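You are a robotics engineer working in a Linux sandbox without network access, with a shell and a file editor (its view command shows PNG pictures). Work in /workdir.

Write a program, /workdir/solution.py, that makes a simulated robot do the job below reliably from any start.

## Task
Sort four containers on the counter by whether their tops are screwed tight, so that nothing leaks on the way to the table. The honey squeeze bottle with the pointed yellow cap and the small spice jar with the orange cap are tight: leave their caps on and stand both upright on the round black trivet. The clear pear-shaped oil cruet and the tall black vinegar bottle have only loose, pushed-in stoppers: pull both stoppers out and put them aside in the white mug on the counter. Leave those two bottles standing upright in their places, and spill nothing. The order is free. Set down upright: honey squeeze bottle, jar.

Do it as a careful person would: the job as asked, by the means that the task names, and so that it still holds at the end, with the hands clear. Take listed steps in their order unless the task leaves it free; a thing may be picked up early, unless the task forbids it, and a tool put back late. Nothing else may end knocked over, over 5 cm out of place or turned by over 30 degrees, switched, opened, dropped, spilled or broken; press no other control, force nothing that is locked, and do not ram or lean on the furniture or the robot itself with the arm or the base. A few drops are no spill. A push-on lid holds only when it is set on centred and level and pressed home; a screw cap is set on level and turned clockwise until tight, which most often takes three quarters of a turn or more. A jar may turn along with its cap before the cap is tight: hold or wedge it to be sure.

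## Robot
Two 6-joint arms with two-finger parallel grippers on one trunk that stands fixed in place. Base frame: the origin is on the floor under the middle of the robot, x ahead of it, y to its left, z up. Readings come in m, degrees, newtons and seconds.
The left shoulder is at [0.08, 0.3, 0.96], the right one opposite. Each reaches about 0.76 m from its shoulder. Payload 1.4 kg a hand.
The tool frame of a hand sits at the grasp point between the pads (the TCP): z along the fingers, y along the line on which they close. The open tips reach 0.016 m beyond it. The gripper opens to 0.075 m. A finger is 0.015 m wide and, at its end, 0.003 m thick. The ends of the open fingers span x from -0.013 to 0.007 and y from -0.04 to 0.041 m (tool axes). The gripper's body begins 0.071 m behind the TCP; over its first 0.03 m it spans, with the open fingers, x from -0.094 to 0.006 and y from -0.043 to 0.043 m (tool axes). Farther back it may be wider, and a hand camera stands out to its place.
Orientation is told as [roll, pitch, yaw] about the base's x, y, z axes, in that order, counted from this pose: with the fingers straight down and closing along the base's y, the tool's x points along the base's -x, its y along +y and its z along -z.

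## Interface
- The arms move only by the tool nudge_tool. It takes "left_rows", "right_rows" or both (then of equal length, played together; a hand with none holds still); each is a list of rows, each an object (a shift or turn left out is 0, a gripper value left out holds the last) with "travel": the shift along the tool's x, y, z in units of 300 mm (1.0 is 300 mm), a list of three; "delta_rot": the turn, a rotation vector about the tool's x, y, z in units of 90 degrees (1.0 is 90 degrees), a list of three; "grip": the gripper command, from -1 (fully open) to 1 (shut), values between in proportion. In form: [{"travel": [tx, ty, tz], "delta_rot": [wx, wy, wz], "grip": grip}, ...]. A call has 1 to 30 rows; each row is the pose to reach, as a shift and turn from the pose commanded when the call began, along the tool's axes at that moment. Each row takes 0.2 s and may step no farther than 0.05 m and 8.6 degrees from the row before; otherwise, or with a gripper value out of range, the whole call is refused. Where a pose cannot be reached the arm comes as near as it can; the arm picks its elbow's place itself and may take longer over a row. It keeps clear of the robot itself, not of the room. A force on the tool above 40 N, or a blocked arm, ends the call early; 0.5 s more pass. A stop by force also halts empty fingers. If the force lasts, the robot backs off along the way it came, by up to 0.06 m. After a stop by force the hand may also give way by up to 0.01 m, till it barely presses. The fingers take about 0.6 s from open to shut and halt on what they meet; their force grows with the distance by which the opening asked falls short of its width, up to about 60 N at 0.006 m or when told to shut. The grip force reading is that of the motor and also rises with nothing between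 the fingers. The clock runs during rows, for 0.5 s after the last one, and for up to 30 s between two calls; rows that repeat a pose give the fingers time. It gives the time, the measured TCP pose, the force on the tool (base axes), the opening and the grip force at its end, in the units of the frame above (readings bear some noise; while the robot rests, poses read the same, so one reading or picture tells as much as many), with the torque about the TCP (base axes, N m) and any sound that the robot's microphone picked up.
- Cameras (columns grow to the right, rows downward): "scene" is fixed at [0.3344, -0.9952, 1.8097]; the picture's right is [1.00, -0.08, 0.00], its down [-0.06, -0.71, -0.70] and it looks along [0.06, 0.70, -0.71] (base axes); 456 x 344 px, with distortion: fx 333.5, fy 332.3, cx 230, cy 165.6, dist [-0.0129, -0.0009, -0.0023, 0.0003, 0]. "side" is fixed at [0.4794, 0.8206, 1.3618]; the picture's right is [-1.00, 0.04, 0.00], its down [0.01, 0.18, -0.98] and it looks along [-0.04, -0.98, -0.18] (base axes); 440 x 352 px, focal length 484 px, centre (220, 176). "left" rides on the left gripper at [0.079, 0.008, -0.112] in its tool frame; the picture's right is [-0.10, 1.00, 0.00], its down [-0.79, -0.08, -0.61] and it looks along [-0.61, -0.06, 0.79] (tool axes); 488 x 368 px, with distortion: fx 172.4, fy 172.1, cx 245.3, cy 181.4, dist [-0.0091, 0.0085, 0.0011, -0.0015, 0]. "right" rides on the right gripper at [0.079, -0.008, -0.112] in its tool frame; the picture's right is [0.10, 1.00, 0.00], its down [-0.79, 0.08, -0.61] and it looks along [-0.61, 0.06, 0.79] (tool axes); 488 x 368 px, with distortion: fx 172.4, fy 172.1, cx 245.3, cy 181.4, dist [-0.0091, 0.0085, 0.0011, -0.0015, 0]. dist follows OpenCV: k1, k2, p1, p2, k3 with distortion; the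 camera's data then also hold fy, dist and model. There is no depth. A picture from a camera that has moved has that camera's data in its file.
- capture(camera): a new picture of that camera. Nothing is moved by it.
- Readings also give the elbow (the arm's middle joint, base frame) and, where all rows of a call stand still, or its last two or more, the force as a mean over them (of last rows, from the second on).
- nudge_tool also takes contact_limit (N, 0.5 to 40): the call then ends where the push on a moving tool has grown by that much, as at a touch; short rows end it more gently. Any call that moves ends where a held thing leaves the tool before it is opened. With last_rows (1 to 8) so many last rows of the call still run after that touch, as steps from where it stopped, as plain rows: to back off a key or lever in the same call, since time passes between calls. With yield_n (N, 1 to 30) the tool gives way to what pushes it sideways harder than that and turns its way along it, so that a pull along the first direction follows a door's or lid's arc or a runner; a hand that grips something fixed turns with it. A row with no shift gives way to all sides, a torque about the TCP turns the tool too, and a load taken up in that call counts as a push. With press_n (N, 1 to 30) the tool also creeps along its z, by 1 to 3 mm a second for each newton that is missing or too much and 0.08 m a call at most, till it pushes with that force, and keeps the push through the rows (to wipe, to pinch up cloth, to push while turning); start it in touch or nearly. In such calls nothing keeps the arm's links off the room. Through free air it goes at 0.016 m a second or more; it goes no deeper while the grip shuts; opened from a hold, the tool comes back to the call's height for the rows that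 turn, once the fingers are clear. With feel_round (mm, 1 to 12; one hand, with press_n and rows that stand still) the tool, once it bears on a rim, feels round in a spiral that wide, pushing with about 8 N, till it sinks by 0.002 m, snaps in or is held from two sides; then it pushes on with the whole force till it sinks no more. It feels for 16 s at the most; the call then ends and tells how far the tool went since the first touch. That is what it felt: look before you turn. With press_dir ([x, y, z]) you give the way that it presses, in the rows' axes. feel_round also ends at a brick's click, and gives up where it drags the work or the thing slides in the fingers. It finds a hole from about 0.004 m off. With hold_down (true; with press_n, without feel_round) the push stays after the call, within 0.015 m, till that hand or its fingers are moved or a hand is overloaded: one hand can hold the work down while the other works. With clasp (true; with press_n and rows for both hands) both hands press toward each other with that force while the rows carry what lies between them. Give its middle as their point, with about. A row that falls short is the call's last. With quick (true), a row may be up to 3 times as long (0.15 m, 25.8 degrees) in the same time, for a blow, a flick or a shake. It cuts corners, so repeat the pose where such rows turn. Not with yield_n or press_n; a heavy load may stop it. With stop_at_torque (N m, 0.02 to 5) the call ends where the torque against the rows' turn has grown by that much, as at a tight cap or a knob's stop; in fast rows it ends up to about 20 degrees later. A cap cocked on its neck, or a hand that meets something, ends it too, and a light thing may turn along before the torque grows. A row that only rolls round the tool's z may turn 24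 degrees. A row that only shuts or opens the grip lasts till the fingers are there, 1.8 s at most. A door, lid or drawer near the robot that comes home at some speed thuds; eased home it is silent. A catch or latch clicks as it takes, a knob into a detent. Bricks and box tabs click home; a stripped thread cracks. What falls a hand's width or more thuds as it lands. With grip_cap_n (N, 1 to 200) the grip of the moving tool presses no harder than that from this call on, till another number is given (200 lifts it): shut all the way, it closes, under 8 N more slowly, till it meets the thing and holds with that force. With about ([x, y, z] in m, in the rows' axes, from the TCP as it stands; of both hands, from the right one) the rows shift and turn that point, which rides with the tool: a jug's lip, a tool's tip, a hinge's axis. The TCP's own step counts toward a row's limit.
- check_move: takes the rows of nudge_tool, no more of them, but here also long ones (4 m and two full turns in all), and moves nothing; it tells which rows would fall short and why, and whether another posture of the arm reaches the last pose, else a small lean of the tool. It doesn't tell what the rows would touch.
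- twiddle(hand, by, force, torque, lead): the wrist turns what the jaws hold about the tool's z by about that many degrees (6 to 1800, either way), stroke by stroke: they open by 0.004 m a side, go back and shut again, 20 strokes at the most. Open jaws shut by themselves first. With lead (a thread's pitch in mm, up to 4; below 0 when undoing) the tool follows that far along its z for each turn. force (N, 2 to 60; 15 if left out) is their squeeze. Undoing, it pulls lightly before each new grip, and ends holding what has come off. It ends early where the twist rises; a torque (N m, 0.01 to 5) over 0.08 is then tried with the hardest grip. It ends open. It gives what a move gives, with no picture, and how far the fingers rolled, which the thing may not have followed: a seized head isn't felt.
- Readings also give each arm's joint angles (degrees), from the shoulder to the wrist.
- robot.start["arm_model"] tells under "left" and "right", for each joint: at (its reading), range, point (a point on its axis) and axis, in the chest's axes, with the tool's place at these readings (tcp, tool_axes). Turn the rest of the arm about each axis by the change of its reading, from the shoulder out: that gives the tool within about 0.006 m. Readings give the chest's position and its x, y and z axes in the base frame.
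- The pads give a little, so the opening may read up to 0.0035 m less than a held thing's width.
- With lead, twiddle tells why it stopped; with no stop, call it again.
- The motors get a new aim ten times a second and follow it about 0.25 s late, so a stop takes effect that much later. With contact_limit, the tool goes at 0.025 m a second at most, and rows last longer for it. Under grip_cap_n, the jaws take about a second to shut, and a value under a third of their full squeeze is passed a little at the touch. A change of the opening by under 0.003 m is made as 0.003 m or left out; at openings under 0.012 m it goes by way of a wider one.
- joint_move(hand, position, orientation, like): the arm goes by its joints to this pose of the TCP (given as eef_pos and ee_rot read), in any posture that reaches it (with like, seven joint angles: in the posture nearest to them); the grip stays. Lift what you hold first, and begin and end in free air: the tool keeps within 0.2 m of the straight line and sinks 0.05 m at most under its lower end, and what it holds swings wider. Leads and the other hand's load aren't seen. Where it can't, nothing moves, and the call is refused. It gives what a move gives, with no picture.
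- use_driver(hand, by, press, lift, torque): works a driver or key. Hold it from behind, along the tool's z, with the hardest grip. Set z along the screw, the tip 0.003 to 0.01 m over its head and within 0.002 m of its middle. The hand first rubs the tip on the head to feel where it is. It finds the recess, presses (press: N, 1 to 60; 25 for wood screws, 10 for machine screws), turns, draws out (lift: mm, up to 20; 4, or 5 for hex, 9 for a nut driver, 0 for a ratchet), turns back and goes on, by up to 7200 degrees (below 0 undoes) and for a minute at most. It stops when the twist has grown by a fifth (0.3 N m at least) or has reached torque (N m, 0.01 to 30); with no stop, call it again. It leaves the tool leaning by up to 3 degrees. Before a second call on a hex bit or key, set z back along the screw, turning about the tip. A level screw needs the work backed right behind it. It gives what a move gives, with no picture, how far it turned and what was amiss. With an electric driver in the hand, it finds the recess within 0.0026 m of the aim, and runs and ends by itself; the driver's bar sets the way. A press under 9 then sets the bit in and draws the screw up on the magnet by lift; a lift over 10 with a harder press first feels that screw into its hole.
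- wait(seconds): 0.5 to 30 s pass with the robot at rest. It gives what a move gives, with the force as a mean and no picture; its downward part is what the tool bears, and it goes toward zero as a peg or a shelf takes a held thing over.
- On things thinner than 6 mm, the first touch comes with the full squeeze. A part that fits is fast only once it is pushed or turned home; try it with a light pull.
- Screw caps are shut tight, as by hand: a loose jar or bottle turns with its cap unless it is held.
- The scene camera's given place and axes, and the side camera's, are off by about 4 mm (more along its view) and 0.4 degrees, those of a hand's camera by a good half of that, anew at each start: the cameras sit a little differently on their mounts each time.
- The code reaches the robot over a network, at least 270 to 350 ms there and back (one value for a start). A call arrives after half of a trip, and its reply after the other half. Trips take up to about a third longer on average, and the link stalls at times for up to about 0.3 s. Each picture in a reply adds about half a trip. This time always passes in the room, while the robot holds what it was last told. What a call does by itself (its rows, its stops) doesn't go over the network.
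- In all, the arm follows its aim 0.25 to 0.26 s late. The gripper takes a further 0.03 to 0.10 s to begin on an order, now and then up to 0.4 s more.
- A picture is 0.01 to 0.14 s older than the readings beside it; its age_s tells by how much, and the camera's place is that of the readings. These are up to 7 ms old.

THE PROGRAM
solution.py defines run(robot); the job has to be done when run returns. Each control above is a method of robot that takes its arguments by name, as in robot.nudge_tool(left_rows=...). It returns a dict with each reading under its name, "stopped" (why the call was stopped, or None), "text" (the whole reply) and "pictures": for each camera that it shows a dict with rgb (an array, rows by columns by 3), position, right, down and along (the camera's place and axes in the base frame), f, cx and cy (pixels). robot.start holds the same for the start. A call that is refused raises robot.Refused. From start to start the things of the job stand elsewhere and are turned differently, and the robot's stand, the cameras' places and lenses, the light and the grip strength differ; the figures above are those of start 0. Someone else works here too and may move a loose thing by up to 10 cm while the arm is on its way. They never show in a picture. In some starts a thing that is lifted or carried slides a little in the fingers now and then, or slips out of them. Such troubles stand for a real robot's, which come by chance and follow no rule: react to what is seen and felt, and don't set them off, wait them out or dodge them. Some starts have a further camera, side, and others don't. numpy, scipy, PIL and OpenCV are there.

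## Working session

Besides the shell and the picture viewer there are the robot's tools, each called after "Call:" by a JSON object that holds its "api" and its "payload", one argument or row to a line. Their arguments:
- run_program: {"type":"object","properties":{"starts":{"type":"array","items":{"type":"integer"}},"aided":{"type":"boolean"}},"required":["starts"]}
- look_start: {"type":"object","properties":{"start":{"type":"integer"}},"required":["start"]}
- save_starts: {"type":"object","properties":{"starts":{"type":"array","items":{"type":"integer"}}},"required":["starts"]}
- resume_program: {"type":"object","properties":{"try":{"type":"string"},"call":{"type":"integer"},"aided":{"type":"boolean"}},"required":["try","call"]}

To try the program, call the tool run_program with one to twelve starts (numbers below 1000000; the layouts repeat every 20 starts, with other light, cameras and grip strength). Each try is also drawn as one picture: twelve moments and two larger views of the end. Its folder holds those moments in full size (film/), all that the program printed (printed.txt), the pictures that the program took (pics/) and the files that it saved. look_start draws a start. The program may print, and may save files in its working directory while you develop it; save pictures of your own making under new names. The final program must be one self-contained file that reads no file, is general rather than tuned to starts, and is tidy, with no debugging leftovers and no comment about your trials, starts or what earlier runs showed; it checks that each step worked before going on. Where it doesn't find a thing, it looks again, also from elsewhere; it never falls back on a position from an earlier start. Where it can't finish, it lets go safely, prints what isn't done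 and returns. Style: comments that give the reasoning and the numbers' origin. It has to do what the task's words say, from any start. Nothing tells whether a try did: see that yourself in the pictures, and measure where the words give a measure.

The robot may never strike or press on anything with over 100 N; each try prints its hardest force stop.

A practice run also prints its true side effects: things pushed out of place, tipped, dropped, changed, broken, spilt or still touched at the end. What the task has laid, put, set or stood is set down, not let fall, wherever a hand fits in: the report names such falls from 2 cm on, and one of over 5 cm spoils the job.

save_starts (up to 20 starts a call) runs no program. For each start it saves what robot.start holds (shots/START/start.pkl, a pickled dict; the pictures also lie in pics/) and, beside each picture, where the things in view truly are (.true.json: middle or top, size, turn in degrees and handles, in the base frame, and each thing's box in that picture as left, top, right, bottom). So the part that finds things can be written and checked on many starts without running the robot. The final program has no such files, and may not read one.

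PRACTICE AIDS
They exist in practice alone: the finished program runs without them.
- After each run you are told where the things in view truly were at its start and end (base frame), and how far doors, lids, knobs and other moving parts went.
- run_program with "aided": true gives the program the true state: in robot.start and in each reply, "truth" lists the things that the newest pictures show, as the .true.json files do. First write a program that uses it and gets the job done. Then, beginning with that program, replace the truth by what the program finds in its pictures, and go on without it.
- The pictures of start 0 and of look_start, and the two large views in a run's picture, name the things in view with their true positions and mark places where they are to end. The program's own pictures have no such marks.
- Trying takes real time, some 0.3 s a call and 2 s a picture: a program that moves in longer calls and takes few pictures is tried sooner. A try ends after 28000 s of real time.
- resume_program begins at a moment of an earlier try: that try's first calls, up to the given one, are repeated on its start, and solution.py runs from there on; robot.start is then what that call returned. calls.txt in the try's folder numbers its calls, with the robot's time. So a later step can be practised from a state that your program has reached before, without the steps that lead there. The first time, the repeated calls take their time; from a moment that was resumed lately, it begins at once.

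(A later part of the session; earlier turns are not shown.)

```bash
cd /workdir; cat src/f_plan.py
```

```text
# -------------------------------------------------------------------------- planning

AROUND_STOPPER = 0.06
# A loaded hand hangs up to 12 mm lower than it is told. It lifts just enough for that, so
# that a thing that slips out stays upright. The trivet's rim is passed higher, in case the
# thing has slid by a centimetre, but still less than 5 cm above the worktop.
LIFT, LIFT_ON_TRIVET = 0.016, 0.030
AMPLE = 0.025  # more clearance than this gains nothing: the places are good to about 5 mm
TIGHT = 0.005
POSE_SCALE = np.array([1, 1, 1, 0.004, 0.004])  # a degree counts as much as 4 mm
# Ways to come at a thing: from how far back and how far up. From 0.08 m back the open
# fingertips are still 3 cm short of it, and the camera sees it between them.
APPROACHES = ((0.08, 0.0), (0.08, 0.04), (0.05, 0.07))
HARDEST_PULL = 32  # push fits hold up to about 25 N; the arm's friction takes some more


@dataclass
class Grasp:
    arm: Arm
    thing: Thing
    foot: np.ndarray  # of the thing
    hold: tuple
    pose: np.ndarray
    before: np.ndarray  # the pose from which the hand comes in a straight line
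    merit: float  # the clearance, less something for an awkward posture

    def at(self, foot):
        """The same grasp of a thing that stands a little elsewhere."""
        return replace(self, foot=foot, pose=shifted(self.pose, foot - self.foot),
                       before=shifted(self.before, foot - self.foot))

    def load(self, low=0.0):
        """The balls of the thing, from a height upward, in the axes of the tool."""
        balls = self.thing.balls(low)
        return np.c_[(balls[:, :3] + self.foot - self.pose[:3]) @ tool_axes(self.pose), balls[:, 3]]


def worth(plan):
    return min(grasp.merit for grasp in plan) if plan else -1.0


def shifted(pose, shift):
    return pose + shift @ np.eye(3, 5)


def between(first, last, count):
    share = np.linspace(0, 1, count)[:, None]
    return first[..., None, :] * (1 - share) + last[..., None, :] * share


def box_distance(*gaps):
    """Distance to a block that is open to all other sides, from the gaps to its faces."""
    gaps = np.array(gaps)
    return np.sqrt((np.maximum(gaps, 0) ** 2).sum(0)) + np.minimum(gaps.max(0), 0)


def arm_distance(balls, others):
    """From each ball to the nearest of the others."""
    gaps, nearest = cKDTree(others[:, :3]).query(balls[..., :3], 3, distance_upper_bound=0.14)
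    return (gaps - np.r_[others[:, 3], 0][nearest]).min(-1) - balls[..., 3]


class Planner:
    """Chooses grasps and ways that keep clear of everything known."""

    def __init__(self, room):
        self.room = room
        self.random = np.random.default_rng(0)

    def other(self, arm):
        return next(a for a in self.room.arms.values() if a is not arm)

    def free_arms(self):
        return [arm for arm in self.room.arms.values() if arm.holds is None]

    def clearance(self, arm, joints, opening, load=None, without=(), target=None, alone=False):
        """The least gap between an arm and its surroundings, for each posture.

        The target is a thing that the fingers are meant to come close to. Things in
        `without` are taken as gone, and so is the other arm if alone is set.
        """
        room = self.room
        reachable = ~np.isnan(joints).any(-1)
        least = np.full(reachable.shape, -1.0)
        if not reachable.any():
            return least
        balls = np.concatenate(arm.balls(joints[reachable], opening, load), -2)
        x, _, z, radius = np.moveaxis(balls, -1, 0)
        # Heights are known better than places, so flat tops may be passed more closely.
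        gap = 2 * box_distance(room.edge - x, z - COUNTER) - radius
        # From the worktop's edge, the dishes begin at 0.28 m, the appliances behind them at
        # 0.34 m, and the microwave's shelf, 0.38 m above the worktop, at 0.24 m.
        back = max([room.edge + 0.28] + [t.foot[0] + t.radius + 0.02 for t in room.standing()])
        gap = np.minimum(gap, box_distance(back - x, z - COUNTER - 0.06))
        gap = np.minimum(gap, back + 0.06 - x)
        gap = np.minimum(gap, box_distance(room.edge + 0.24 - x, COUNTER + 0.38 - z))
        for thing in room.standing(but=without):
            distance = np.min([thing.distance(balls[..., :3] - foot)
                               for foot in (thing.foot, *thing.former)], 0)
            if thing.height < 0.03:
                distance = 2 * distance - radius
            gap = np.minimum(gap, distance + 0.012 * (thing is target))
        gap -= radius
        if not alone:
            other = self.other(arm)
            others = np.vstack(other.balls(other.joints, other.opening, other.load))
            gap = np.minimum(gap, arm_distance(balls, others) - 0.012)  # the robot's own margin
        least[reachable] = gap.min(-1)
        return least

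    @staticmethod
    def awkwardness(joints):
        """A price, in metres of clearance, for a nearly straight elbow and a twisted wrist."""
        return MM * (0.4 * np.maximum(45 - joints[..., 2], 0) + 0.03 * abs(joints[..., 4])
                     + 0.3 * np.maximum(joints[..., 3] - 75, 0))

    def grasps(self, arm, thing, foot, holds, opening=None, approaches=APPROACHES):
        """The ways in which an arm can take a thing that stands at foot, the best first.

        Holds are rows of (height, depth, pitch, price). Without approaches the hand
        is taken to hold the thing already.
        """
        opening = opening or thing.loose_opening
        bearing = np.degrees(np.arctan2(foot[1] - 0.3 * arm.side, foot[0] - 0.06))
        which, yaw = grid(np.arange(len(holds)), bearing + span(-60, 60, 7.5)).T
        holds = np.array(holds)[which.astype(int)]
        height, depth, pitch, price = holds.T
        ahead = turn(2, yaw)[..., 0]
        poses = np.c_[foot + depth[:, None] * ahead + height[:, None] * UP, yaw, pitch]
        scene = {"target": thing} if approaches else {"without": [thing]}
        with self.room.supposing(thing, foot):
            joints = arm.solve(poses)
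            gap = self.clearance(arm, joints, opening, alone=True, **scene)
            price = price + self.awkwardness(joints)
            order = np.argsort(price - np.minimum(gap, AMPLE))
            order = order[gap[order] > TIGHT][:120]
            back, up = np.array(approaches or [(0, 0)]).T[..., None, None]
            before = shifted(poses[order], up * UP - back * ahead[order])
            way = arm.solve(between(poses[order], before, 5)[..., 1:, :])
            gaps = self.clearance(arm, way, opening, alone=True, **scene).min(-1)
        merits = np.minimum(np.minimum(gaps, gap[order]), AMPLE) - price[order] - 0.03 * up[..., 0]
        merits[gaps < TIGHT] = -1
        found = [Grasp(arm, thing, foot, tuple(holds[i]), poses[i], before[k, n], merits[k, n])
                 for n, (i, k) in enumerate(zip(order, merits.argmax(0))) if merits[k, n] > -1]
        return sorted(found, key=lambda grasp: -grasp.merit)

    def picks(self, arm, thing, count):
        """The best grasp for each of the best few holds of a thing."""
        picks = {}
        for pick in self.grasps(arm, thing, thing.foot, thing.holds):
            picks.setdefault(pick.hold, pick)
        return dict(list(picks.items())[:count])

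    def free_spots(self, thing, near):
        """Places on the bare front of the worktop, the nearest first."""
        room = self.room
        spots = grid(room.edge + span(0.055, 0.23, 0.025), span(-0.35, 0.35, 0.025), [COUNTER])
        # Only between the things is the worktop known to be bare: the stove lies beside it.
        sides = [t.foot[1] for t in room.standing()]
        spots = spots[(spots[:, 1] > min(sides)) & (spots[:, 1] < max(sides))]
        for other in room.standing(but=[thing]):
            for foot in [other.foot] + ([] if other.place is None else [other.place]):
                spots = spots[other.distance(spots - foot + min(0.06, other.height) * UP)
                              > thing.radius + 0.025]
        return spots[np.argsort(norm(spots - near))]

    def carries(self, thing, spots):
        """Pairs of a grasp and a way to set the thing down with it, the best first.

        Spots are pairs of a foot and a price. A hand keeps its pitch from one to the
        other, so the thing stays upright; it may turn, as the things are round.
        """
        pairs = []
        for arm in self.free_arms():
            picks = self.picks(arm, thing, 8)
            for foot, price in spots if picks else ():
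                puts = self.grasps(arm, thing, foot, list(picks))
                for put in {put.hold: put for put in reversed(puts)}.values():
                    merits = picks[put.hold].merit, put.merit
                    pairs.append((min(merits) + 0.3 * max(merits) - price, picks[put.hold], put))
        return [pair[1:] for pair in sorted(pairs, key=lambda pair: -pair[0])]

    def carry_route(self, pick, put):
        """The way of a lifted thing, just clear of the worktop and of where it is put."""
        height = max(pick.foot[2], put.foot[2])
        height += LIFT_ON_TRIVET if height > COUNTER + 0.01 else LIFT
        start, goal = (shifted(g.pose, (height - g.foot[2]) * UP) for g in (pick, put))
        for _ in range(4):  # a stretched arm has to draw back a little as it lifts
            if np.isnan(pick.arm.solve(start)).any():
                start = shifted(start, -0.005 * turn(2, start[3])[:, 0])
        return self.route(pick.arm, start, goal, pick.thing.width(pick.hold[0]), pick.load(),
                          upright=True, without=[pick.thing])

    def first_with_route(self, plans):
        """The first of some plans whose carry has a way; a low way is worth looking on for."""
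        fallback = None
        for plan in plans[:2] + plans[2::4][:5]:
            if plan[0] is plan[1]:
                return plan
            way = self.carry_route(*plan[:2])
            if way is not None and np.ptp(way[:, 2]) < 0.012:
                return plan
            fallback = fallback or (plan if way is not None else None)
        return fallback

    def detour(self, thing, near, helps):
        """A pick and a put that bring a thing to a free spot where that helps; or None."""
        spots = self.free_spots(thing, near)
        for spot in np.vstack([spots[:24:3], spots[24::8][:6]]):
            plan = self.first_with_route(self.carries(thing, [(spot, 0)]))
            with self.room.supposing(thing, spot):
                if plan and helps():
                    return plan
        return None

    def clearing(self, thing, helps):
        """A pick and a put that take a bottle out of a thing's way, if that helps; or None."""
        for bottle in sorted(self.room.bottles, key=lambda b: norm(b.foot - thing.foot)):
            with self.room.supposing(bottle, None):
                in_the_way = bottle is not thing and helps()
            plan = in_the_way and self.detour(bottle, bottle.foot, helps)
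            if plan:
                return plan
        return None

    def delivery(self, thing):
        """A pick and a put that bring a thing to the trivet; or None."""
        return self.first_with_route(self.carries(thing, self.trivet_spots(thing)))

    def advance(self, thing):
        """A delivery, or a move to a spot from where there is a better one; or None."""
        plan = self.delivery(thing)
        if worth(plan) > 0:
            return plan
        relay = self.detour(thing, 0.7 * thing.foot + 0.3 * self.room.trivet.foot,
                            lambda: worth(self.delivery(thing)) > 0.008)
        return relay if worth(relay) > worth(plan) + 0.005 else plan

    def homecoming(self, bottle):
        """A pick and a put that bring a bottle back to its place, turned as it was; or None."""
        pairs = []
        for arm in self.free_arms():
            puts = self.grasps(arm, bottle, bottle.place, bottle.holds)
            for pick in self.grasps(arm, bottle, bottle.foot, bottle.holds):
                for put in puts:
                    off = abs(bottle.turned + put.pose[3] - pick.pose[3])
                    if put.hold == pick.hold and off < 22:
                        pairs.append((min(pick.merit, put.merit) - 0.0005 * off, pick, put))
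        pairs.sort(key=lambda pair: -pair[0])
        return self.first_with_route([pair[1:] for pair in pairs])

    def refuge(self, grasp, spots):
        """A put at the first of the spots to which a hand can bring what it holds; or None."""
        for foot in spots:
            for put in self.grasps(grasp.arm, grasp.thing, foot, [grasp.hold])[:2]:
                if self.carry_route(grasp, put) is not None:
                    return put
        return None

    def trivet_spots(self, thing):
        """35 mm from the middle, two things stand well apart and well inside the rim.

        The first goes to the far side, where it isn't in the way of the second.
        """
        trivet = self.room.trivet
        outward = trivet.foot - [0.06, -0.3, 0]
        spots = []
        for angle in span(-150, 180, 30):
            offset = turn(2, angle) @ np.r_[outward[:2], 0] * 0.035 / norm(outward[:2])
            foot = trivet.foot + offset + trivet.height * UP
            gap = min(norm(other.foot[:2] - foot[:2]) - other.radius - thing.radius
                      for other in self.room.standing(but=[thing, trivet]))
            if gap > 0.012:
                spots.append((foot, 0.004 * abs(angle) / 180 + max(0.03 - gap, 0)))
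        return spots

    def pulls(self, holder, bottle, spot):
        """Grasps of the other hand at a bottle's stopper, with room to spring up."""
        puller, collar = self.other(holder), bottle.stopper.body[0].profile
        # The pads' middles lie 3 mm above the TCP. At this height an arm reaches farthest
        # with its fingers pointing a little up, but then its camera sees less of the bottle.
        holds = grid([collar[:, 1].mean() - 0.003], [0.005], span(-16, 16, 8), [0])
        holds[:, 3] = 0.0003 * np.maximum(-holds[:, 2], 0)
        grasps = self.grasps(puller, bottle, spot, holds, AROUND_STOPPER, APPROACHES[:2])
        if not grasps:
            return []
        # When the stopper gives, the soft arm jumps to where it was told to be.
        joints = puller.solve(np.array([grasp.pose for grasp in grasps]))
        jump = between(joints, puller.braced(joints, HARDEST_PULL), 8)
        load = grasps[0].load(collar[0, 1])
        gaps = self.clearance(puller, jump, 0.027, load, [bottle], alone=True).min(1)
        fit = (gaps > 0.010) & (jump[:, -1, 2] > 18) & (jump[:, -1, 3] > JOINT_LOW[3])
        return [grasp for grasp, good in zip(grasps, fit) if good]

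    def team(self, holds, pulls):
        """Of these grasps of the two hands, the pair that goes together best."""
        best = None
        if holds and pulls:
            puller = pulls[0].arm
            ways = puller.solve(np.array([between(p.pose, p.before, 3) for p in pulls]))
            balls = np.concatenate(puller.balls(ways, AROUND_STOPPER), -2)
            for hold in holds:
                others = np.vstack(hold.arm.balls(hold.arm.solve(hold.pose), 0.05))
                for pull, gap in zip(pulls, arm_distance(balls, others).min((1, 2))):
                    # Hands at less than a right angle hide the stopper from the camera.
                    apart = abs(pull.pose[3] - hold.pose[3])
                    merit = min(gap, pull.merit, hold.merit) - 0.0001 * max(90 - apart, 0)
                    if gap > 0.010 and (best is None or merit > best[0]):
                        best = merit, hold, pull
        return best

    def uncorking(self, bottle):
        """A plan of (pick, hold, pull) for a bottle's stopper; or None.

        Where only one arm reaches a bottle, it brings the bottle to a spot that both
        reach: pick is its grasp at the bottle's place, hold the same grasp at the spot.
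        """
        plans = []
        holders = [arm for arm in self.free_arms()
                   if self.other(arm).holds is None and len(self.releases(self.other(arm)))]
        for holder in holders:
            grasps = self.grasps(holder, bottle, bottle.foot, bottle.holds)
            here = self.team(grasps[:40], self.pulls(holder, bottle, bottle.foot))
            if here:
                plans.append((here[0], here[1], here[1], here[2]))
        for holder in holders:
            picks = self.picks(holder, bottle, 4)
            for spot in self.free_spots(bottle, bottle.foot) if picks else ():
                price = 0.008 + 0.04 * norm(spot - bottle.foot)
                better = [plan for plan in plans if plan[0] > AMPLE - 0.005 - price]
                if len(better) > 8 or any(plan[1] is plan[2] for plan in better):
                    break
                pulls = self.pulls(holder, bottle, spot)
                holds = pulls and self.grasps(holder, bottle, spot, list(picks), 0.05, ())
                there = self.team(holds[:20], pulls)
                if there:
                    pick = picks[there[1].hold]
                    plans.append((min(there[0], pick.merit) - price, pick, there[1], there[2]))
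        plans.sort(key=lambda plan: -plan[0])
        return self.first_with_route([plan[1:] for plan in plans])

    def pickup(self, stopper, foot, heading):
        """A steep grasp across a lying stopper, the fingertips 4 mm over the worktop; or None."""
        holds, best = grid([0.020], [-0.006], span(45, 85, 10), [0]), None
        for arm in filter(lambda arm: len(self.releases(arm)), self.free_arms()):
            for grasp in self.grasps(arm, stopper, foot, holds, approaches=((0.03, 0.06),)):
                askew = abs((grasp.pose[3] - heading + 90) % 180 - 90)
                grasp.merit -= 0.0003 * askew
                if askew < 35 and (best is None or grasp.merit > best.merit):
                    best = grasp
        return best

    def releases(self, arm, alone=True):
        """Poses that hold a stopper in the mug's mouth, which is too narrow for the hand."""
        mug = self.room.mug
        bearing = np.degrees(np.arctan2(mug.foot[1] - 0.3 * arm.side, mug.foot[0] - 0.06))
        height, pitch, yaw = grid(span(0.005, 0.045, 0.005), span(5, 45, 10),
                                  bearing + span(-60, 60, 15)).T
        poses = np.c_[mug.foot + (mug.height + height[:, None]) * UP, yaw, pitch]
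        if arm.load is not None:  # the collar gives way to a spout that leans
            poses[:, :2] -= 0.35 * (tool_axes(poses) @ arm.load[:, :3].mean(0))[:, :2]
        joints = arm.solve(between(poses, shifted(poses, 0.04 * UP), 3))
        gap = self.clearance(arm, joints, 0.036, arm.load, target=mug, alone=alone).min(1)
        merit = np.minimum(gap, AMPLE) - 1.1 * height - self.awkwardness(joints[:, 0])
        order = np.argsort(-merit)
        return poses[order[gap[order] > 0.015]]

    def route(self, arm, start, goal, opening, load=None, upright=False, **scene):
        """Poses from start to goal with straight, free ways between them; or None.

        The cheapest way is sought through a cloud of poses, and then straightened. With
        upright the pitch is kept and height is dear, so what slips hasn't far to fall.
        """
        ends = np.array([start, goal])
        end_gaps = self.clearance(arm, arm.solve(ends), opening, load, **scene) - 0.002

        def toll(poses):  # the price of a metre of way
            gap = self.clearance(arm, arm.solve(poses), opening, load, **scene)
            price = 1 + (np.maximum(AMPLE - gap, 0) / 0.007) ** 2
            if load is not None:
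                price += np.maximum(self.room.edge + 0.03 - poses[:, 0], 0) / 0.01
                price += upright * np.maximum(poses[:, 2] - ends[:, 2].max(), 0) / 0.01
            # Near an end that is tight itself, it is enough that the gap widens.
            away = norm((poses[:, None] - ends) * POSE_SCALE)
            return np.where(gap > np.minimum(0.008, (end_gaps + 0.1 * away).min(1)), price, np.inf)

        def fare(a, b):
            length = norm((a - b) * POSE_SCALE)
            return 0.03 + length * toll(between(a, b, int(length / 0.012) + 3)).mean()

        if end_gaps.min() < -0.5:
            return None
        if fare(start, goal) < 0.04 + 1.3 * norm((start - goal) * POSE_SCALE):
            return ends
        low = ends.min(0) - [0.17, 0.10, 0.2 if upright else 0, 30, 0]
        high = ends.max(0) + [0.07, 0.10, 0.14, 30, 0 if upright else 10]
        cloud = self.random.uniform(low, high, (4000, 5))
        near_ends = np.repeat(ends, 300, 0) + (cloud[:600] - cloud[600:1200]) * 0.25
        steps = grid([0, 0.03, 0.06, 0.10], [0, 0.03, 0.06, 0.10])[1:]
        backed_off = [shifted(end, up * UP - back * turn(2, end[3])[:, 0])
                      for end in ends for back, up in steps]
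        nodes = np.vstack([ends, backed_off, near_ends, cloud])
        nodes[2:, 2] = np.maximum(nodes[2:, 2], ends[:, 2].min())
        tolls = toll(nodes)
        nodes, tolls = nodes[tolls < np.inf], tolls[tolls < np.inf]
        scaled = nodes * POSE_SCALE
        lengths, near = cKDTree(scaled).query(scaled, min(21, len(nodes)))
        a, b = np.repeat(np.arange(len(nodes)), near.shape[1]), near.ravel()
        graph = csr_matrix((lengths.ravel() * (tolls[a] + tolls[b]) / 2 + 0.003, (a, b)))
        graph = graph.maximum(graph.T)
        fares = {}
        for _ in range(150):
            total, came_from = dijkstra(graph, indices=0, return_predecessors=True)
            if np.isinf(total[1]):
                break
            way = [1]
            while way[0]:
                way.insert(0, came_from[way[0]])
            for a, b in zip(way, way[1:]):
                if (a, b) not in fares:
                    fares[a, b] = fare(nodes[a], nodes[b])
                    if np.isinf(fares[a, b]):
                        graph[a, b] = graph[b, a] = np.inf
            if all(fares[leg] < np.inf for leg in zip(way, way[1:])):
                best = [(0, [start])]
                for node in nodes[way[1:]]:
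                    best.append(min(((cost + fare(poses[-1], node), poses + [node])
                                     for cost, poses in best), key=lambda way: way[0]))
                return np.array(best[-1][1])
        return None
```

```bash
cd /workdir; cat src/g_drive.py src/h_look.py
```

```text
# ---------------------------------------------------------------------------- moving

BRISK, GENTLE = 0.022, 0.009  # mean step of a row: in free air; with a load or near things
FRICTION = np.array([0.2, 0.4, 0.47, 0.47, 0.3, 0.3])  # by how much a moving joint trails


class Driver:
    """Takes the arms through true poses, and keeps their readings."""

    def __init__(self, robot):
        self.robot = robot
        self.arms = {"left": Arm("left", 1), "right": Arm("right", -1)}
        self.pops = 0  # how many the microphone has picked up
        for arm in self.arms.values():
            arm.read(robot.start)
            arm.told = arm.joints

    def nudge(self, rows, **options):
        """One call of the robot; Trouble if that ends early."""
        try:
            reply = self.robot.nudge_tool(
                **{arm.name + "_rows": its for arm, its in rows.items()}, **options)
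        except self.robot.Refused as refusal:
            raise Trouble(f"a move was refused: {refusal}") from None
        for arm in self.arms.values():
            arm.read(reply)
        self.pops += any("heard" in line and "pop" in line for line in reply["text"].splitlines())
        if reply["stopped"] or "out of reach" in reply["text"]:
            for arm in rows:  # the robot now holds the measured pose
                arm.told = arm.joints
            raise Trouble(reply["stopped"] or "a pose was out of reach")

    def play(self, tables):
        """Plays a table of joint angles for each arm that is to move, a row at a time."""
        tables = {arm: np.vstack([arm.told, table]) for arm, table in tables.items()}
        while True:  # a row may step 0.05 m and 8.6 degrees, so longer ones are halved
            poses = {arm: forward(arm.side, table)[:2] for arm, table in tables.items()}
            long = np.flatnonzero(np.any([
                (norm(np.diff(tcp, axis=0)) > 0.048)
                | (norm(to_vector(transposed(axes[:-1]) @ axes[1:])) > 8.3)
                for tcp, axes in poses.values()], 0))
            if not len(long):
                break
            tables = {arm: np.insert(table, long + 1, (table[long] + table[long + 1]) / 2, 0)
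                      for arm, table in tables.items()}
        count = len(next(iter(tables.values())))
        for part in np.array_split(np.arange(1, count), (count + 28) // 30):
            rows, now = {}, part[0] - 1
            for arm, (tcp, axes) in poses.items():
                rows[arm] = [{"travel": ((tcp[i] - tcp[now]) @ axes[now] / 0.3).tolist(),
                              "delta_rot": (to_vector(axes[now].T @ axes[i]) / 90).tolist()}
                             for i in part]
            self.nudge(rows)
            for arm, table in tables.items():
                arm.told = table[part[-1]]

    def move(self, arm, way, pace):
        """Follows straight legs through poses, easing in and out so the arm doesn't swing."""
        for first, last in zip(way, way[1:]):
            count = int(np.clip(norm((last - first) * POSE_SCALE) / pace + 2, 2, 29))
            share = (1 - np.cos(np.pi * np.r_[np.arange(1, count + 1) / count, 1]))[:, None] / 2
            joints = arm.solve(first + share * (last - first), slack=5)
            if np.isnan(joints).any():
                raise Trouble(f"the {arm.name} arm can't reach a pose on its way")
            steps = np.diff(joints, axis=0, prepend=[arm.joints])
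            steps[-2:] = steps[-3]  # the last way of each joint counts while it comes to rest
            self.play({arm: arm.braced(joints, arm.weight) + FRICTION * np.tanh(steps / 0.05)})
            if norm(arm.pose()[:2] - last[:2]) > 0.018:  # friction alone leaves under 8 mm
                raise Trouble(f"the {arm.name} hand is held back on its way")

    def settle(self, arm, pose):
        """Friction leaves the joints a little short; asking for that much more makes it up."""
        wanted = arm.solve(pose, slack=5)
        for _ in range(5):
            miss = arm.pose() - pose
            if norm(miss[:3]) < 0.0025 and norm(miss[3:]) < 1.5:
                return
            if norm(miss[:3]) > 0.03 or np.isnan(wanted).any():
                raise Trouble(f"the {arm.name} hand stays {norm(miss[:3]) / MM:.0f} mm off its aim")
            self.play({arm: [arm.told + wanted - arm.joints] * 2})

    def weigh(self, arm, pose):
        """Learns the weight of a load from how far the hand hangs off the pose it was told."""
        for _ in range(3):
            sag = pose[2] - arm.pose()[2]
            if abs(sag) < 0.006:
                return
            give = arm.pose(arm.braced(arm.joints, 1.0))[2] - arm.pose()[2]  # metres a newton
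            arm.weight += 0.7 * sag / give  # the rest is friction
            self.move(arm, [pose, pose], GENTLE)

    def relax(self, *arms):
        """Tells arms to be where they are, which takes off all push and pull."""
        for arm in arms:
            arm.weight = 0.0
        self.play({arm: between(arm.told, arm.joints, 5)[1:] for arm in arms})

    def grip(self, arm, opening, force=None):
        options = {"grip_cap_n": force} if force else {}
        self.nudge({arm: [{"grip": 1 - 2 * min(opening / OPEN, 1)}] * 3}, **options)


# --------------------------------------------------------------------------- looking

REACHED_X, REACHED_Y = span(0.36, 0.86, 0.004), span(-0.75, 0.55, 0.004)  # by some arm
FAR_MOVE = 0.12  # someone may move a thing by 0.1 m


class Lookout:
    """Takes pictures, and keeps the room up to date with them."""

    def __init__(self, robot, room):
        self.robot, self.room = robot, room
        self.fixed = [camera for camera in robot.start["pictures"] if camera not in room.arms]
        self.stock = {}  # the fixed cameras' views at the last stock-taking
        self.alarms = Counter()  # how often each thing has seemed to move

    def view(self, camera, picture=None):
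        picture = picture or self.robot.capture(camera=camera)["pictures"][camera]
        view = View(camera, picture, self.room.arms)
        self.room.add(view)
        return view

    def loose(self):
        """The things that stand free of both hands."""
        return self.room.standing(but=[arm.holds for arm in self.room.arms.values()])

    def find(self, views, things):
        """Looks for things all over the worktop; one that doesn't show stays unknown."""
        room = self.room
        for view in views:
            room.aim(view)
        for thing in things:
            # Until three things have been sighted, the cameras disagree by a centimetre.
            rough = len(room.standing()) < 3
            feet, match, _ = room.search(thing, views, REACHED_X, REACHED_Y, 2 if rough else 1)
            if match.max() > FAINT:
                likely = match > 0.7 * match.max()
                feet, match = feet[likely], match[likely]
                if thing is room.trivet:
                    match *= self.slatted(views, feet)
                room.put(thing, feet[match.argmax()])
                thing.seen, thing.former = True, ()
                if rough and len(room.standing()) == 3:
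                    room.sight(views, room.standing(), 0.018)
        room.sight(views, self.loose(), 0.008)

    def slatted(self, views, feet):
        """How much these places look like a grate with bare worktop all around it.

        By outline and colour alone, a black scale or a burner would pass for the trivet.
        """
        trivet = self.room.trivet
        ring = turn(2, span(0, 340, 20))[..., 0]
        on = np.vstack([0.03 * ring, 0.06 * ring]) + trivet.height * UP
        beside = (trivet.radius + 0.025) * ring
        sums = np.zeros((2, 2, len(feet)))
        for view in views:
            depth, grey = view.depth_with(self.room.standing(but=[trivet])), view.colour[..., 0]
            contrast = np.sqrt(abs(cv2.blur(grey ** 2, (7, 7)) - cv2.blur(grey, (7, 7)) ** 2))
            slats = np.minimum(contrast / 0.15, 1)  # their shadows give a contrast of about 0.15
            for total, image, points in zip(sums, (slats, view.like("worktop")), (on, beside)):
                values, seen = view.sample(image, feet[:, None] + points, depth)
                total += (values * seen).mean(1), seen.mean(1)
        return (sums[:, 0] / (sums[:, 1] + 0.3)).prod(0)

    def find_edge(self, views):
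        """Just under the worktop, the cupboards' wood shows up to its front edge."""
        xs = span(0.25, 0.60, 0.003)
        points = grid(xs, span(-0.5, 0.5, 0.01), [COUNTER - 0.03]).reshape(len(xs), -1, 3)
        wood, sight = np.zeros((2, len(xs)))
        for view in views:
            if view.arm:
                likeness, seen = view.sample(view.like("wood"), points, view.arm_depth)
                wood += ((likeness > 0.2) & seen).sum(1)
                sight += seen.sum(1)
        edge = xs[np.argmax(np.cumsum((wood - 0.3 * sight) / (sight + 20)))]
        self.room.edge = min([edge] + [t.foot[0] - t.radius for t in self.room.standing()])

    def find_handle(self, views):
        """The direction in which a thin white bow stands out from the mug."""
        mug = self.room.mug
        if mug.foot is None:
            return
        angles = span(0, 355, 5)
        bow = HANDLE[1:-1]
        outward = (bow - [0.04, 0, 0.052]) / norm(bow - [0.04, 0, 0.052])[:, None]
        white = np.zeros(len(angles))
        for view in views:
            depth = view.depth_with(self.room.standing(but=[mug]))
            (inside, _), (on, seen), (outside, _) = (
                view.sample(view.like("white"),
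                            mug.foot + (bow + off * outward) @ transposed(turn(2, angles)), depth)
                for off in (-0.011, 0, 0.011))
            white += (np.maximum(on - np.maximum(inside, outside), 0) * seen).sum(1)
        mug.handle = angles[np.argmax(np.roll(white, 1) + 2 * white + np.roll(white, -1))]

    def find_fallen(self, views, xs, ys):
        """A stopper on the bare worktop: a dark dot, from which a bright spout points.

        Returns the place under its collar and the direction of the spout; or None.
        """
        room = self.room
        depths = [view.depth_with(room.standing()) for view in views]

        def mean(image, points):  # for each row of points, over all views
            sums = 0
            for view, depth in zip(views, depths):
                values, seen = view.sample(image(view), points, depth)
                sums += np.array([(values * seen).mean(1), seen.mean(1)])
            return sums[0] / (sums[1] + 0.5)

        places, ring = grid(xs, ys, [COUNTER]), turn(2, span(0, 330, 30))[..., 0]
        on, beside = places[:, None] + 0.005 * ring + LYING * UP, places[:, None] + 0.04 * ring
        dot = mean(lambda view: view.like("slate"), on) - mean(lambda view: view.like("slate"), beside)
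        dot *= mean(lambda view: view.like("worktop"), beside)
        dot[norm(places - room.trivet.foot) < room.trivet.radius + 0.012] = 0
        self.dot = dot.max()
        if dot.max() < 0.18:
            return None
        near = norm(places - places[dot.argmax()]) < 0.015
        foot = np.average(places, 0, near * np.exp(10 * dot / dot.max()))
        headings, spout = span(0, 350, 10), np.linspace([0.018, 0, 0.010], [0.046, 0, 0.004], 8)
        left, middle, right = (
            mean(lambda view: view.colour[..., 0],
                 foot + (spout + [0, off, 0]) @ transposed(turn(2, headings)))
            for off in (-0.010, 0, 0.010))
        self.ridge = ridge = middle - np.maximum(left, right)
        return foot, headings[np.argmax(np.roll(ridge, 1) + 2 * ridge + np.roll(ridge, -1))]

    def showing(self, thing, views, foot):
        """The best match of a thing right around a foot, and how much is in sight there."""
        near = span(-0.006, 0.006, 0.0015)
        _, match, sight = self.room.search(thing, views, foot[0] + near, foot[1] + near, 1)
        return match.max(), sight[match.argmax()]

    def change(self, thing, views, best):
        """How far the fixed cameras bear out a move, by comparing with their earlier views.

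        Returns by how much the match has shifted from the old place to the new one, and in
        how many views' worth the two are in sight.
        """
        feet, shift, sight = np.array([thing.foot, best]), 0, 0
        for view in views:
            if view.camera in self.stock:
                earlier = self.stock[view.camera]
                earlier.eye, earlier.axes = view.eye, view.axes
                depth = view.depth_with(self.room.standing(but=[thing]))
                arms = cv2.erode(np.minimum(view.arm_depth, earlier.arm_depth), np.ones((11, 11)))
                depth[arms < 5] = 0  # an arm beside or behind a thing changes its look, too
                now, seen = view.match(thing.parts, feet, depth)
                shift += (now - earlier.match(thing.parts, feet, depth)[0]) @ [-1, 1]
                sight += seen.sum()
        return shift / (sight + 0.1), sight

    def follow(self, views):
        """Notes which things seem to stand elsewhere than they did, and returns them."""
        room, moved = self.room, []
        for thing in self.loose():
            around = span(-FAR_MOVE, FAR_MOVE, 0.004)
            feet, match, _ = room.search(thing, views, thing.foot[0] + around,
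                                         thing.foot[1] + around, 1)
            possible = (norm(feet - thing.foot) < FAR_MOVE) & (feet[:, 0] > room.edge + 0.015)
            best = feet[np.argmax(match * possible)]
            if norm(best - thing.foot) < 0.012:
                continue
            here, there = (self.showing(thing, views, foot)[0] for foot in (thing.foot, best))
            shift, sight = self.change(thing, views, best)
            # A move shifts the match by 0.2 or more, the arms' shadows by less than 0.08. Each
            # alarm raises the bar, or a false one would stop the same step again and again.
            borne_out = shift > 0.08 if sight > 0.5 else there > SHOWS + 0.05
            if borne_out and there > max(here + 0.06 + 0.03 * self.alarms[thing], FAINT):
                self.alarms[thing] += 1
                if not thing.away:  # it belongs where someone else has put it
                    thing.place = None
                thing.seen, thing.former = False, (*thing.former, thing.foot)
                room.put(thing, best)
                moved.append(thing)
        return moved

    def look(self, *arms):
        """Looks with these hands and the fixed cameras; returns the views and what has moved."""
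        views = [self.view(camera) for camera in [arm.name for arm in arms] + self.fixed]
        moved = self.follow(views)
        self.room.sight(views, self.loose(), 0.008)
        return views, moved

    def take_stock(self):
        """Looks with all cameras, and notes what no longer stands where it is in full sight."""
        views, _ = self.look(*self.room.arms.values())
        self.stock = {view.camera: view for view in views if not view.arm}
        for thing in self.loose():
            match, sight = self.showing(thing, views, thing.foot)
            if sight > 1 and match < GONE:
                thing.seen = False

    def locate(self, view, thing, foot, parts=None):
        """Where a hand's own picture puts a thing that is expected at foot; or None.

        What is left of the arm's error cancels between this picture and the next short move.
        """
        result = self.room.measure(view, thing, foot, 0.008, parts)
        if not result or result[3] < FAINT:
            return None
        # The distance is told by the thing's size in the picture, which is good to about 4 %.
        ray = foot + result[2] * UP - view.eye
        noise = result[1] + np.eye(3) * MM ** 2 + np.outer(ray, ray) * 0.04 ** 2
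        doubt = np.diag([0.004, 0.004, 0.002]) ** 2
        return foot + doubt @ np.linalg.solve(doubt + noise, result[0] - foot)
```

```bash
cd /workdir; cat src/i_job.py
```

```text
# --------------------------------------------------------------------------- the job

# From here a hand's camera sees the whole worktop, and the hand is short of its edge.
FOLDED = np.array([0.0, -35, 85, 80, 0, 0])
# Poses of the left hand that are short of the worktop's edge and well within its joints'
# ranges: where it rests, and where it looks from. Those of the right hand are mirrored.
HOME = (0.29, 0.30, 1.16, 0, 46)
OUTLOOKS = ((0.31, 0.09, 1.15, 0, 40), (0.31, 0.45, 1.15, 5, 38), (0.31, 0.20, 1.22, -15, 33))
SPOUT = 0.003  # fingers that still hold a stopper, if only by its spout, are farther apart
ATTEMPTS = 5  # failures of one step before it is given up


class Job:
    def __init__(self, robot):
        self.robot = robot
        self.driver = Driver(robot)
        self.arms = list(self.driver.arms.values())
        self.room = Room(self.driver.arms)
        self.planner = Planner(self.room)
        self.lookout = Lookout(robot, self.room)
        self.stoppers = [bottle.stopper for bottle in self.room.bottles]
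        self.strays = []  # stoppers that have slipped out of the fingers
        self.failures = Counter()

    # ---- looking

    def survey(self):
        """Finds the things from two places of each hand, and calibrates the arms."""
        lookout, driver = self.lookout, self.driver
        first = [lookout.view(arm.name, self.robot.start["pictures"][arm.name]) for arm in self.arms]
        for arm in self.arms:
            driver.grip(arm, 0)
        driver.play({arm: between(arm.joints, FOLDED, 16) for arm in self.arms})
        views = [lookout.view(arm.name) for arm in self.arms]
        self.room.calibrate()
        for arm in self.arms:
            inward = arm.own(OUTLOOKS[0])
            driver.move(arm, [arm.pose(), inward], BRISK)
            views.append(lookout.view(arm.name))
            driver.move(arm, [inward, arm.own(HOME)], BRISK)
        views += [lookout.view(camera) for camera in lookout.fixed]
        self.room.calibrate()
        lookout.find(views, self.room.things.values())
        for view in first:
            self.room.aim(view)
        lookout.find_edge(first + views)
        lookout.find_handle(views)

    def roam(self, attempt):
        """Views of the whole worktop, at each attempt from other places."""
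        views = []
        for arm in self.planner.free_arms():
            for pose in (OUTLOOKS[attempt % len(OUTLOOKS)], HOME):
                self.travel(arm, arm.own(pose))
                views.append(self.lookout.view(arm.name))
        return views + [self.lookout.view(camera) for camera in self.lookout.fixed]

    def seek(self, thing):
        views = self.roam(self.failures[self.seek, thing])
        self.lookout.find(views, [thing])
        self.lookout.find_handle(views)
        if not thing.seen:
            raise Trouble("no camera shows it")

    def look_out(self, arm):
        """The hand's view of a room in which nothing has moved."""
        views, moved = self.lookout.look(arm)
        if moved:
            raise Trouble(f"the {moved[0].name} stands elsewhere now")
        return views[0]

    # ---- one hand

    def way_to(self, arm, goal):
        return self.planner.route(arm, arm.nearest_pose(), goal, arm.opening, arm.load)

    def travel(self, arm, goal):
        way = self.way_to(arm, goal)
        if way is None:
            raise Trouble(f"the {arm.name} hand has no free way")
        self.driver.move(arm, way, BRISK)

    def reach(self, grasp, opening, parts=None):
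        """Brings the open fingers around a thing; returns the grasp as it came out."""
        arm, thing, planned = grasp.arm, grasp.thing, grasp
        self.driver.grip(arm, opening)
        self.travel(arm, grasp.before)
        for near in (False, True):
            foot = self.lookout.locate(self.look_out(arm), thing, thing.foot, parts)
            if foot is None and not near:
                thing.seen = False
                raise Trouble(f"the {arm.name} hand doesn't see the {thing.name} before it")
            grasp = grasp if foot is None else planned.at(foot)
            if norm(grasp.foot - planned.foot) > 0.016:
                thing.seen = False
                raise Trouble(f"the {thing.name} isn't where it was expected")
            if not near:
                self.driver.move(arm, [arm.pose(), grasp.before, grasp.pose], GENTLE)
            self.driver.settle(arm, grasp.pose)
        return grasp

    def close(self, thing, grasp, force):
        arm, height = grasp.arm, grasp.hold[0]
        width = thing.width(height)
        self.driver.grip(arm, 0, force)
        if not -0.007 < arm.opening - width < 0.005:  # the pads give by up to 3.5 mm
            found = arm.opening
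            self.driver.grip(arm, max(found, width) + 0.02)
            raise Trouble(f"the fingers close to {found / MM:.0f} mm on the {thing.name}, "
                          f"not to {width / MM:.0f} mm")
        arm.holds, arm.grasp = thing, grasp
        # A slide of 12 mm does no harm, and the opening creeps by up to 1 mm on its own.
        arm.narrowest = arm.opening - (width - thing.width(height + 0.012)) - 0.002

    def take(self, pick):
        """Grips a standing thing; returns the grasp as it came out."""
        pick = self.reach(pick, pick.thing.loose_opening)
        self.close(pick.thing, pick, pick.thing.squeeze)
        pick.arm.load = pick.load()
        return pick

    def track(self, arm):
        """Notes that a held thing is where the hand is now."""
        thing, grasp, pose = arm.holds, arm.grasp, arm.pose()
        foot = pose[:3] + turn(2, pose[3] - grasp.pose[3]) @ (grasp.foot - grasp.pose[:3])
        self.room.put(thing, foot)
        thing.turned += pose[3] - grasp.pose[3]
        arm.grasp = replace(grasp, foot=foot, pose=np.r_[pose[:4], grasp.pose[4]])
        arm.grasp = arm.grasp.at(np.r_[foot[:2], self.room.support(thing, foot[:2])])

    def legs(self, thing, way):
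        """The legs of a carry, with a stop before the trivet: what has slipped would drag that."""
        for first, last in zip(way, way[1:]):
            poses = between(first, last, 40)
            gaps = norm(poses[:, :2] - self.room.trivet.foot[:2]) - self.room.trivet.radius - thing.radius
            stop = poses[np.argmax(gaps < 0.025)]
            if norm(stop[:2] - first[:2]) > 0.01:
                yield first, stop
                first = stop
            yield first, last

    def carry(self, arm, put):
        """Lifts the thing in a hand and stands it down elsewhere, still gripped."""
        thing, pick, driver = arm.holds, arm.grasp, self.driver
        higher = (pick.pose[2] - pick.foot[2]) - (put.pose[2] - put.foot[2])  # after a slide
        put = replace(put, pose=shifted(put.pose, higher * UP))
        way = self.planner.carry_route(pick, put)
        if way is None:
            raise Trouble(f"there is no free way for the {thing.name}")
        if thing in self.room.bottles and thing.place is None:
            thing.place, thing.turned = pick.foot, 0.0
        arm.weight = arm.weight or thing.weight
        driver.move(arm, [arm.pose(), way[0]], GENTLE)
        for leg in self.legs(thing, way):
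            arm.check_hold()
            driver.weigh(arm, leg[0])
            driver.move(arm, leg, GENTLE)
        arm.check_hold()
        self.track(arm)
        self.look_out(arm)
        driver.move(arm, [way[-1], put.pose], GENTLE)
        self.stand_down(arm)
        if abs(arm.pose()[2] - put.pose[2]) > 0.012:
            raise Trouble(f"the {thing.name} doesn't stand at the height that was expected")

    def stand_down(self, arm):
        """Takes the hand's lift off a held thing, till that keeps the hand up by standing."""
        pose = np.r_[arm.pose()[:4], arm.grasp.pose[4]]
        arm.weight = -1.0
        for _ in range(4):
            self.driver.move(arm, [pose, pose], GENTLE)
            if arm.pose()[2] > pose[2] - 0.005 or arm.opening < 0.005:
                break
            pose[2] = arm.pose()[2]
        self.driver.relax(arm)
        self.track(arm)
        arm.grasp.pose[2] = arm.pose()[2]
        self.room.put(arm.holds, arm.grasp.foot)

    def let_go(self, arm, before=None):
        """Opens, and leaves by the pose from which a hand would come to the thing."""
        thing = arm.holds
        self.driver.grip(arm, thing.loose_opening)
        arm.holds = arm.load = None
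        if before is not None:
            self.driver.move(arm, [arm.pose(), before], GENTLE)
        self.lookout.look(arm)
        self.travel(arm, arm.own(HOME))

    # ---- steps

    def transfer(self, thing, plan):
        if not plan:
            raise Trouble(f"no hand can bring the {thing.name} to where it is to go")
        pick, put = plan
        self.take(pick)
        self.carry(pick.arm, put)
        self.let_go(pick.arm, put.before)

    def deliver(self, thing):
        """Stands a thing on the trivet, or makes the next move toward that."""
        planner = self.planner
        plan = planner.advance(thing)
        if worth(plan) < 0:  # a grip that is both tight and awkward: make room for a better one
            plan = planner.clearing(
                thing, lambda: worth(planner.advance(thing)) > worth(plan) + 0.012) or plan
        self.transfer(thing, plan)

    def put_back(self, bottle):
        self.transfer(bottle, self.planner.homecoming(bottle))

    def uncork(self, bottle):
        """Puts a bottle's stopper into the mug, or makes the next move toward that."""
        planner = self.planner
        uncorking = partial(planner.uncorking, bottle)
        plan = uncorking()
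        if not plan:
            return self.transfer(bottle, planner.detour(bottle, bottle.foot, uncorking)
                                 or planner.clearing(bottle, uncorking))
        pick, hold, pull = plan
        holder, puller, in_place = pick.arm, pull.arm, pick is hold
        pick = self.take(pick)
        if not in_place:
            self.carry(holder, hold)
        self.pull(bottle, holder, pull)
        release = self.way_to_mug(puller)
        if release:  # if the holder is in the way, the stopper waits for the next step
            self.release(puller, *release)
        if not in_place:
            self.carry(holder, pick)
        self.let_go(holder, pick.before)

    def tug(self, holder, puller):
        """Pulls harder and harder at a gripped stopper; returns whether it has come out."""
        driver, pops = self.driver, self.driver.pops
        holding, pulling, low = holder.joints, puller.joints, puller.pose()[2]
        # The arms are springs, so they are told the poses that give these forces. In small
        # steps, the pulling hand jumps no higher than it must.
        for force in span(6, HARDEST_PULL, 2):
            with suppress(Trouble):  # a stopper that sticks may pass for a blocked arm
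                driver.play({holder: [holder.braced(holding, 1 - force)] * 3,
                             puller: [puller.braced(pulling, force)] * 3})
            if not (puller.has_hold() and holder.has_hold()):
                return driver.pops > pops
            if puller.pose()[2] > low + 0.04:  # the plug is only half as long
                return True
        return False

    def pull(self, bottle, holder, grasp):
        """Pulls the stopper out of a bottle that the other hand holds."""
        puller, driver, stopper = grasp.arm, self.driver, bottle.stopper
        grasp = self.reach(grasp, AROUND_STOPPER, bottle.parts[1:])
        self.close(stopper, grasp, 60)
        if not self.tug(holder, puller):
            puller.holds = None
            try:
                driver.relax(holder, puller)
                if puller.has_hold():  # it may have lifted the whole bottle
                    driver.move(puller, [puller.pose(), grasp.pose], GENTLE)
            finally:
                driver.grip(puller, AROUND_STOPPER)
            raise Trouble(f"the {stopper.name} doesn't come out")
        puller.load, puller.narrowest = grasp.load(stopper.body[0].profile[0, 1]), SPOUT
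        bottle.stopper = None
        holder.load = holder.grasp.load()
        driver.relax(holder, puller)
        puller.check_hold()

    def way_to_mug(self, arm):
        """A way to a pose above the mug, and the pose below that for letting go; or None."""
        for pose in self.planner.releases(arm, alone=False)[:4]:
            way = self.way_to(arm, shifted(pose, 0.04 * UP))
            if way is not None:
                return way, pose
        return None

    def stow(self, stopper):
        arm = next(arm for arm in self.arms if arm.holds is stopper)
        release = self.way_to_mug(arm)
        if not release:
            raise Trouble(f"the {arm.name} hand has no free way to the mug")
        self.release(arm, *release)

    def release(self, arm, way, pose):
        """Lets the stopper down into the mug's mouth, and opens there."""
        driver, planned = self.driver, self.room.mug.foot
        driver.move(arm, way, BRISK)
        arm.check_hold()
        foot = self.lookout.locate(self.look_out(arm), self.room.mug, self.room.mug.foot)
        if foot is None:
            self.room.mug.seen = False
            raise Trouble(f"the {arm.name} hand doesn't see the mug under it")
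        pose = shifted(pose, foot - planned)
        driver.move(arm, [arm.pose(), pose], GENTLE)
        driver.settle(arm, pose)
        arm.check_hold()
        driver.grip(arm, 0.036)
        arm.holds = arm.load = None
        driver.move(arm, [pose, way[-1]], GENTLE)
        self.travel(arm, arm.own(HOME))

    def fetch(self, stopper):
        """Picks up a stopper that has slipped out of the fingers."""
        lookout, driver = self.lookout, self.driver
        fallen = lookout.find_fallen(self.roam(self.failures[self.fetch, stopper]),
                                     self.room.edge + span(0.01, 0.28, 0.004), REACHED_Y)
        if not fallen:
            raise Trouble("no camera shows it on the worktop")
        foot, heading = fallen
        grasp = self.planner.pickup(stopper, foot, heading)
        if not grasp:
            raise Trouble("no hand can grip it where it lies")
        arm, near = grasp.arm, span(-0.016, 0.016, 0.002)
        driver.grip(arm, stopper.loose_opening)
        self.travel(arm, grasp.before)
        fallen = lookout.find_fallen([self.look_out(arm)], foot[0] + near, foot[1] + near)
        if not fallen:
            raise Trouble(f"the {arm.name} hand doesn't see it where it was expected")
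        grasp = grasp.at((foot + fallen[0]) / 2)
        driver.move(arm, [arm.pose(), grasp.pose], GENTLE)
        driver.settle(arm, grasp.pose)
        self.close(stopper, grasp, 30)
        self.strays.remove(stopper)
        along = np.outer([0, 0.02, 0.035, 0.05], turn(2, heading)[:, 0]) + LYING * UP
        arm.load = np.c_[(grasp.foot + along - grasp.pose[:3]) @ tool_axes(grasp.pose),
                         [0.014, 0.004, 0.004, 0.004]]
        arm.narrowest = SPOUT
        driver.move(arm, [grasp.pose, grasp.before], GENTLE)
        arm.check_hold()

    # ---- after a trouble

    def free_hand(self, arm):
        """Stands down what a hand holds, unless that is a stopper, and takes the hand home."""
        thing = arm.holds
        if thing in self.stoppers:
            if arm.has_hold():
                return
            self.strays.append(thing)
            arm.holds = arm.load = None
        elif thing:
            self.track(arm)
            off_rim = abs(norm(thing.foot[:2] - self.room.trivet.foot[:2]) - self.room.trivet.radius)
            if arm.has_hold() and off_rim < thing.radius + 0.008:
                spots = self.planner.trivet_spots(thing) if thing in self.room.tight else []
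                spots = [spot for spot, _ in sorted(spots, key=lambda spot: spot[1])[:4]]
                spots += list(self.planner.free_spots(thing, thing.foot)[:12])
                put = self.planner.refuge(arm.grasp, spots)
                if put:
                    self.carry(arm, put)
            self.stand_down(arm)
            return self.let_go(arm)
        if norm(arm.pose()[:3] - arm.own(HOME)[:3]) > 0.02:
            self.travel(arm, arm.own(HOME))

    def recover(self):
        """One hand may have to wait for the other, so each gets more than one turn."""
        for arm in sorted(self.arms, key=lambda arm: arm.holds is not None) * 3:
            try:
                self.free_hand(arm)
            except Trouble as trouble:
                print(f"While freeing the {arm.name} hand: {trouble}.")

    # ---- the whole

    def open_steps(self):
        """What is left to do, in order: rows of a step, its thing, and what is amiss."""
        room = self.room
        steps = [(self.seek, thing, "is not in sight")
                 for thing in room.things.values() if not thing.seen]
        if len(room.standing()) < len(room.things):  # an arm might run into what wasn't found
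            return steps
        steps += [(self.stow, arm.holds, "is not in the mug")
                  for arm in self.arms if arm.holds in self.stoppers]
        steps += [(self.fetch, stopper, "is not in the mug") for stopper in self.strays]
        steps += [(self.uncork, bottle, "still has its stopper")
                  for bottle in room.bottles if bottle.stopper]
        steps += [(self.deliver, thing, "is not on the trivet") for thing in room.tight
                  if norm((thing.foot - room.trivet.foot)[:2]) > room.trivet.radius - thing.radius]
        steps += [(self.put_back, bottle, "is not in its place")
                  for bottle in room.bottles if bottle.away]
        return steps

    def run(self):
        self.survey()
        for _ in range(30):
            self.lookout.take_stock()
            # A step that has failed waits till the others, which may clear its way, are tried.
            steps = sorted(self.open_steps(), key=lambda step: self.failures[step[:2]])
            if not steps or self.failures[steps[0][:2]] >= ATTEMPTS:
                break
            step, thing, _ = steps[0]
            try:
                step(thing)
            except Trouble as trouble:
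                print(f"Trouble with the {thing.name}: {trouble}.")
                self.failures[step, thing] += 1
                self.recover()
        amiss = [f"the {thing.name} {what}" for _, thing, what in self.open_steps()]
        print("Not done: " + "; ".join(amiss) + "." if amiss else "Done.")


def run(robot):
    Job(robot).run()
```

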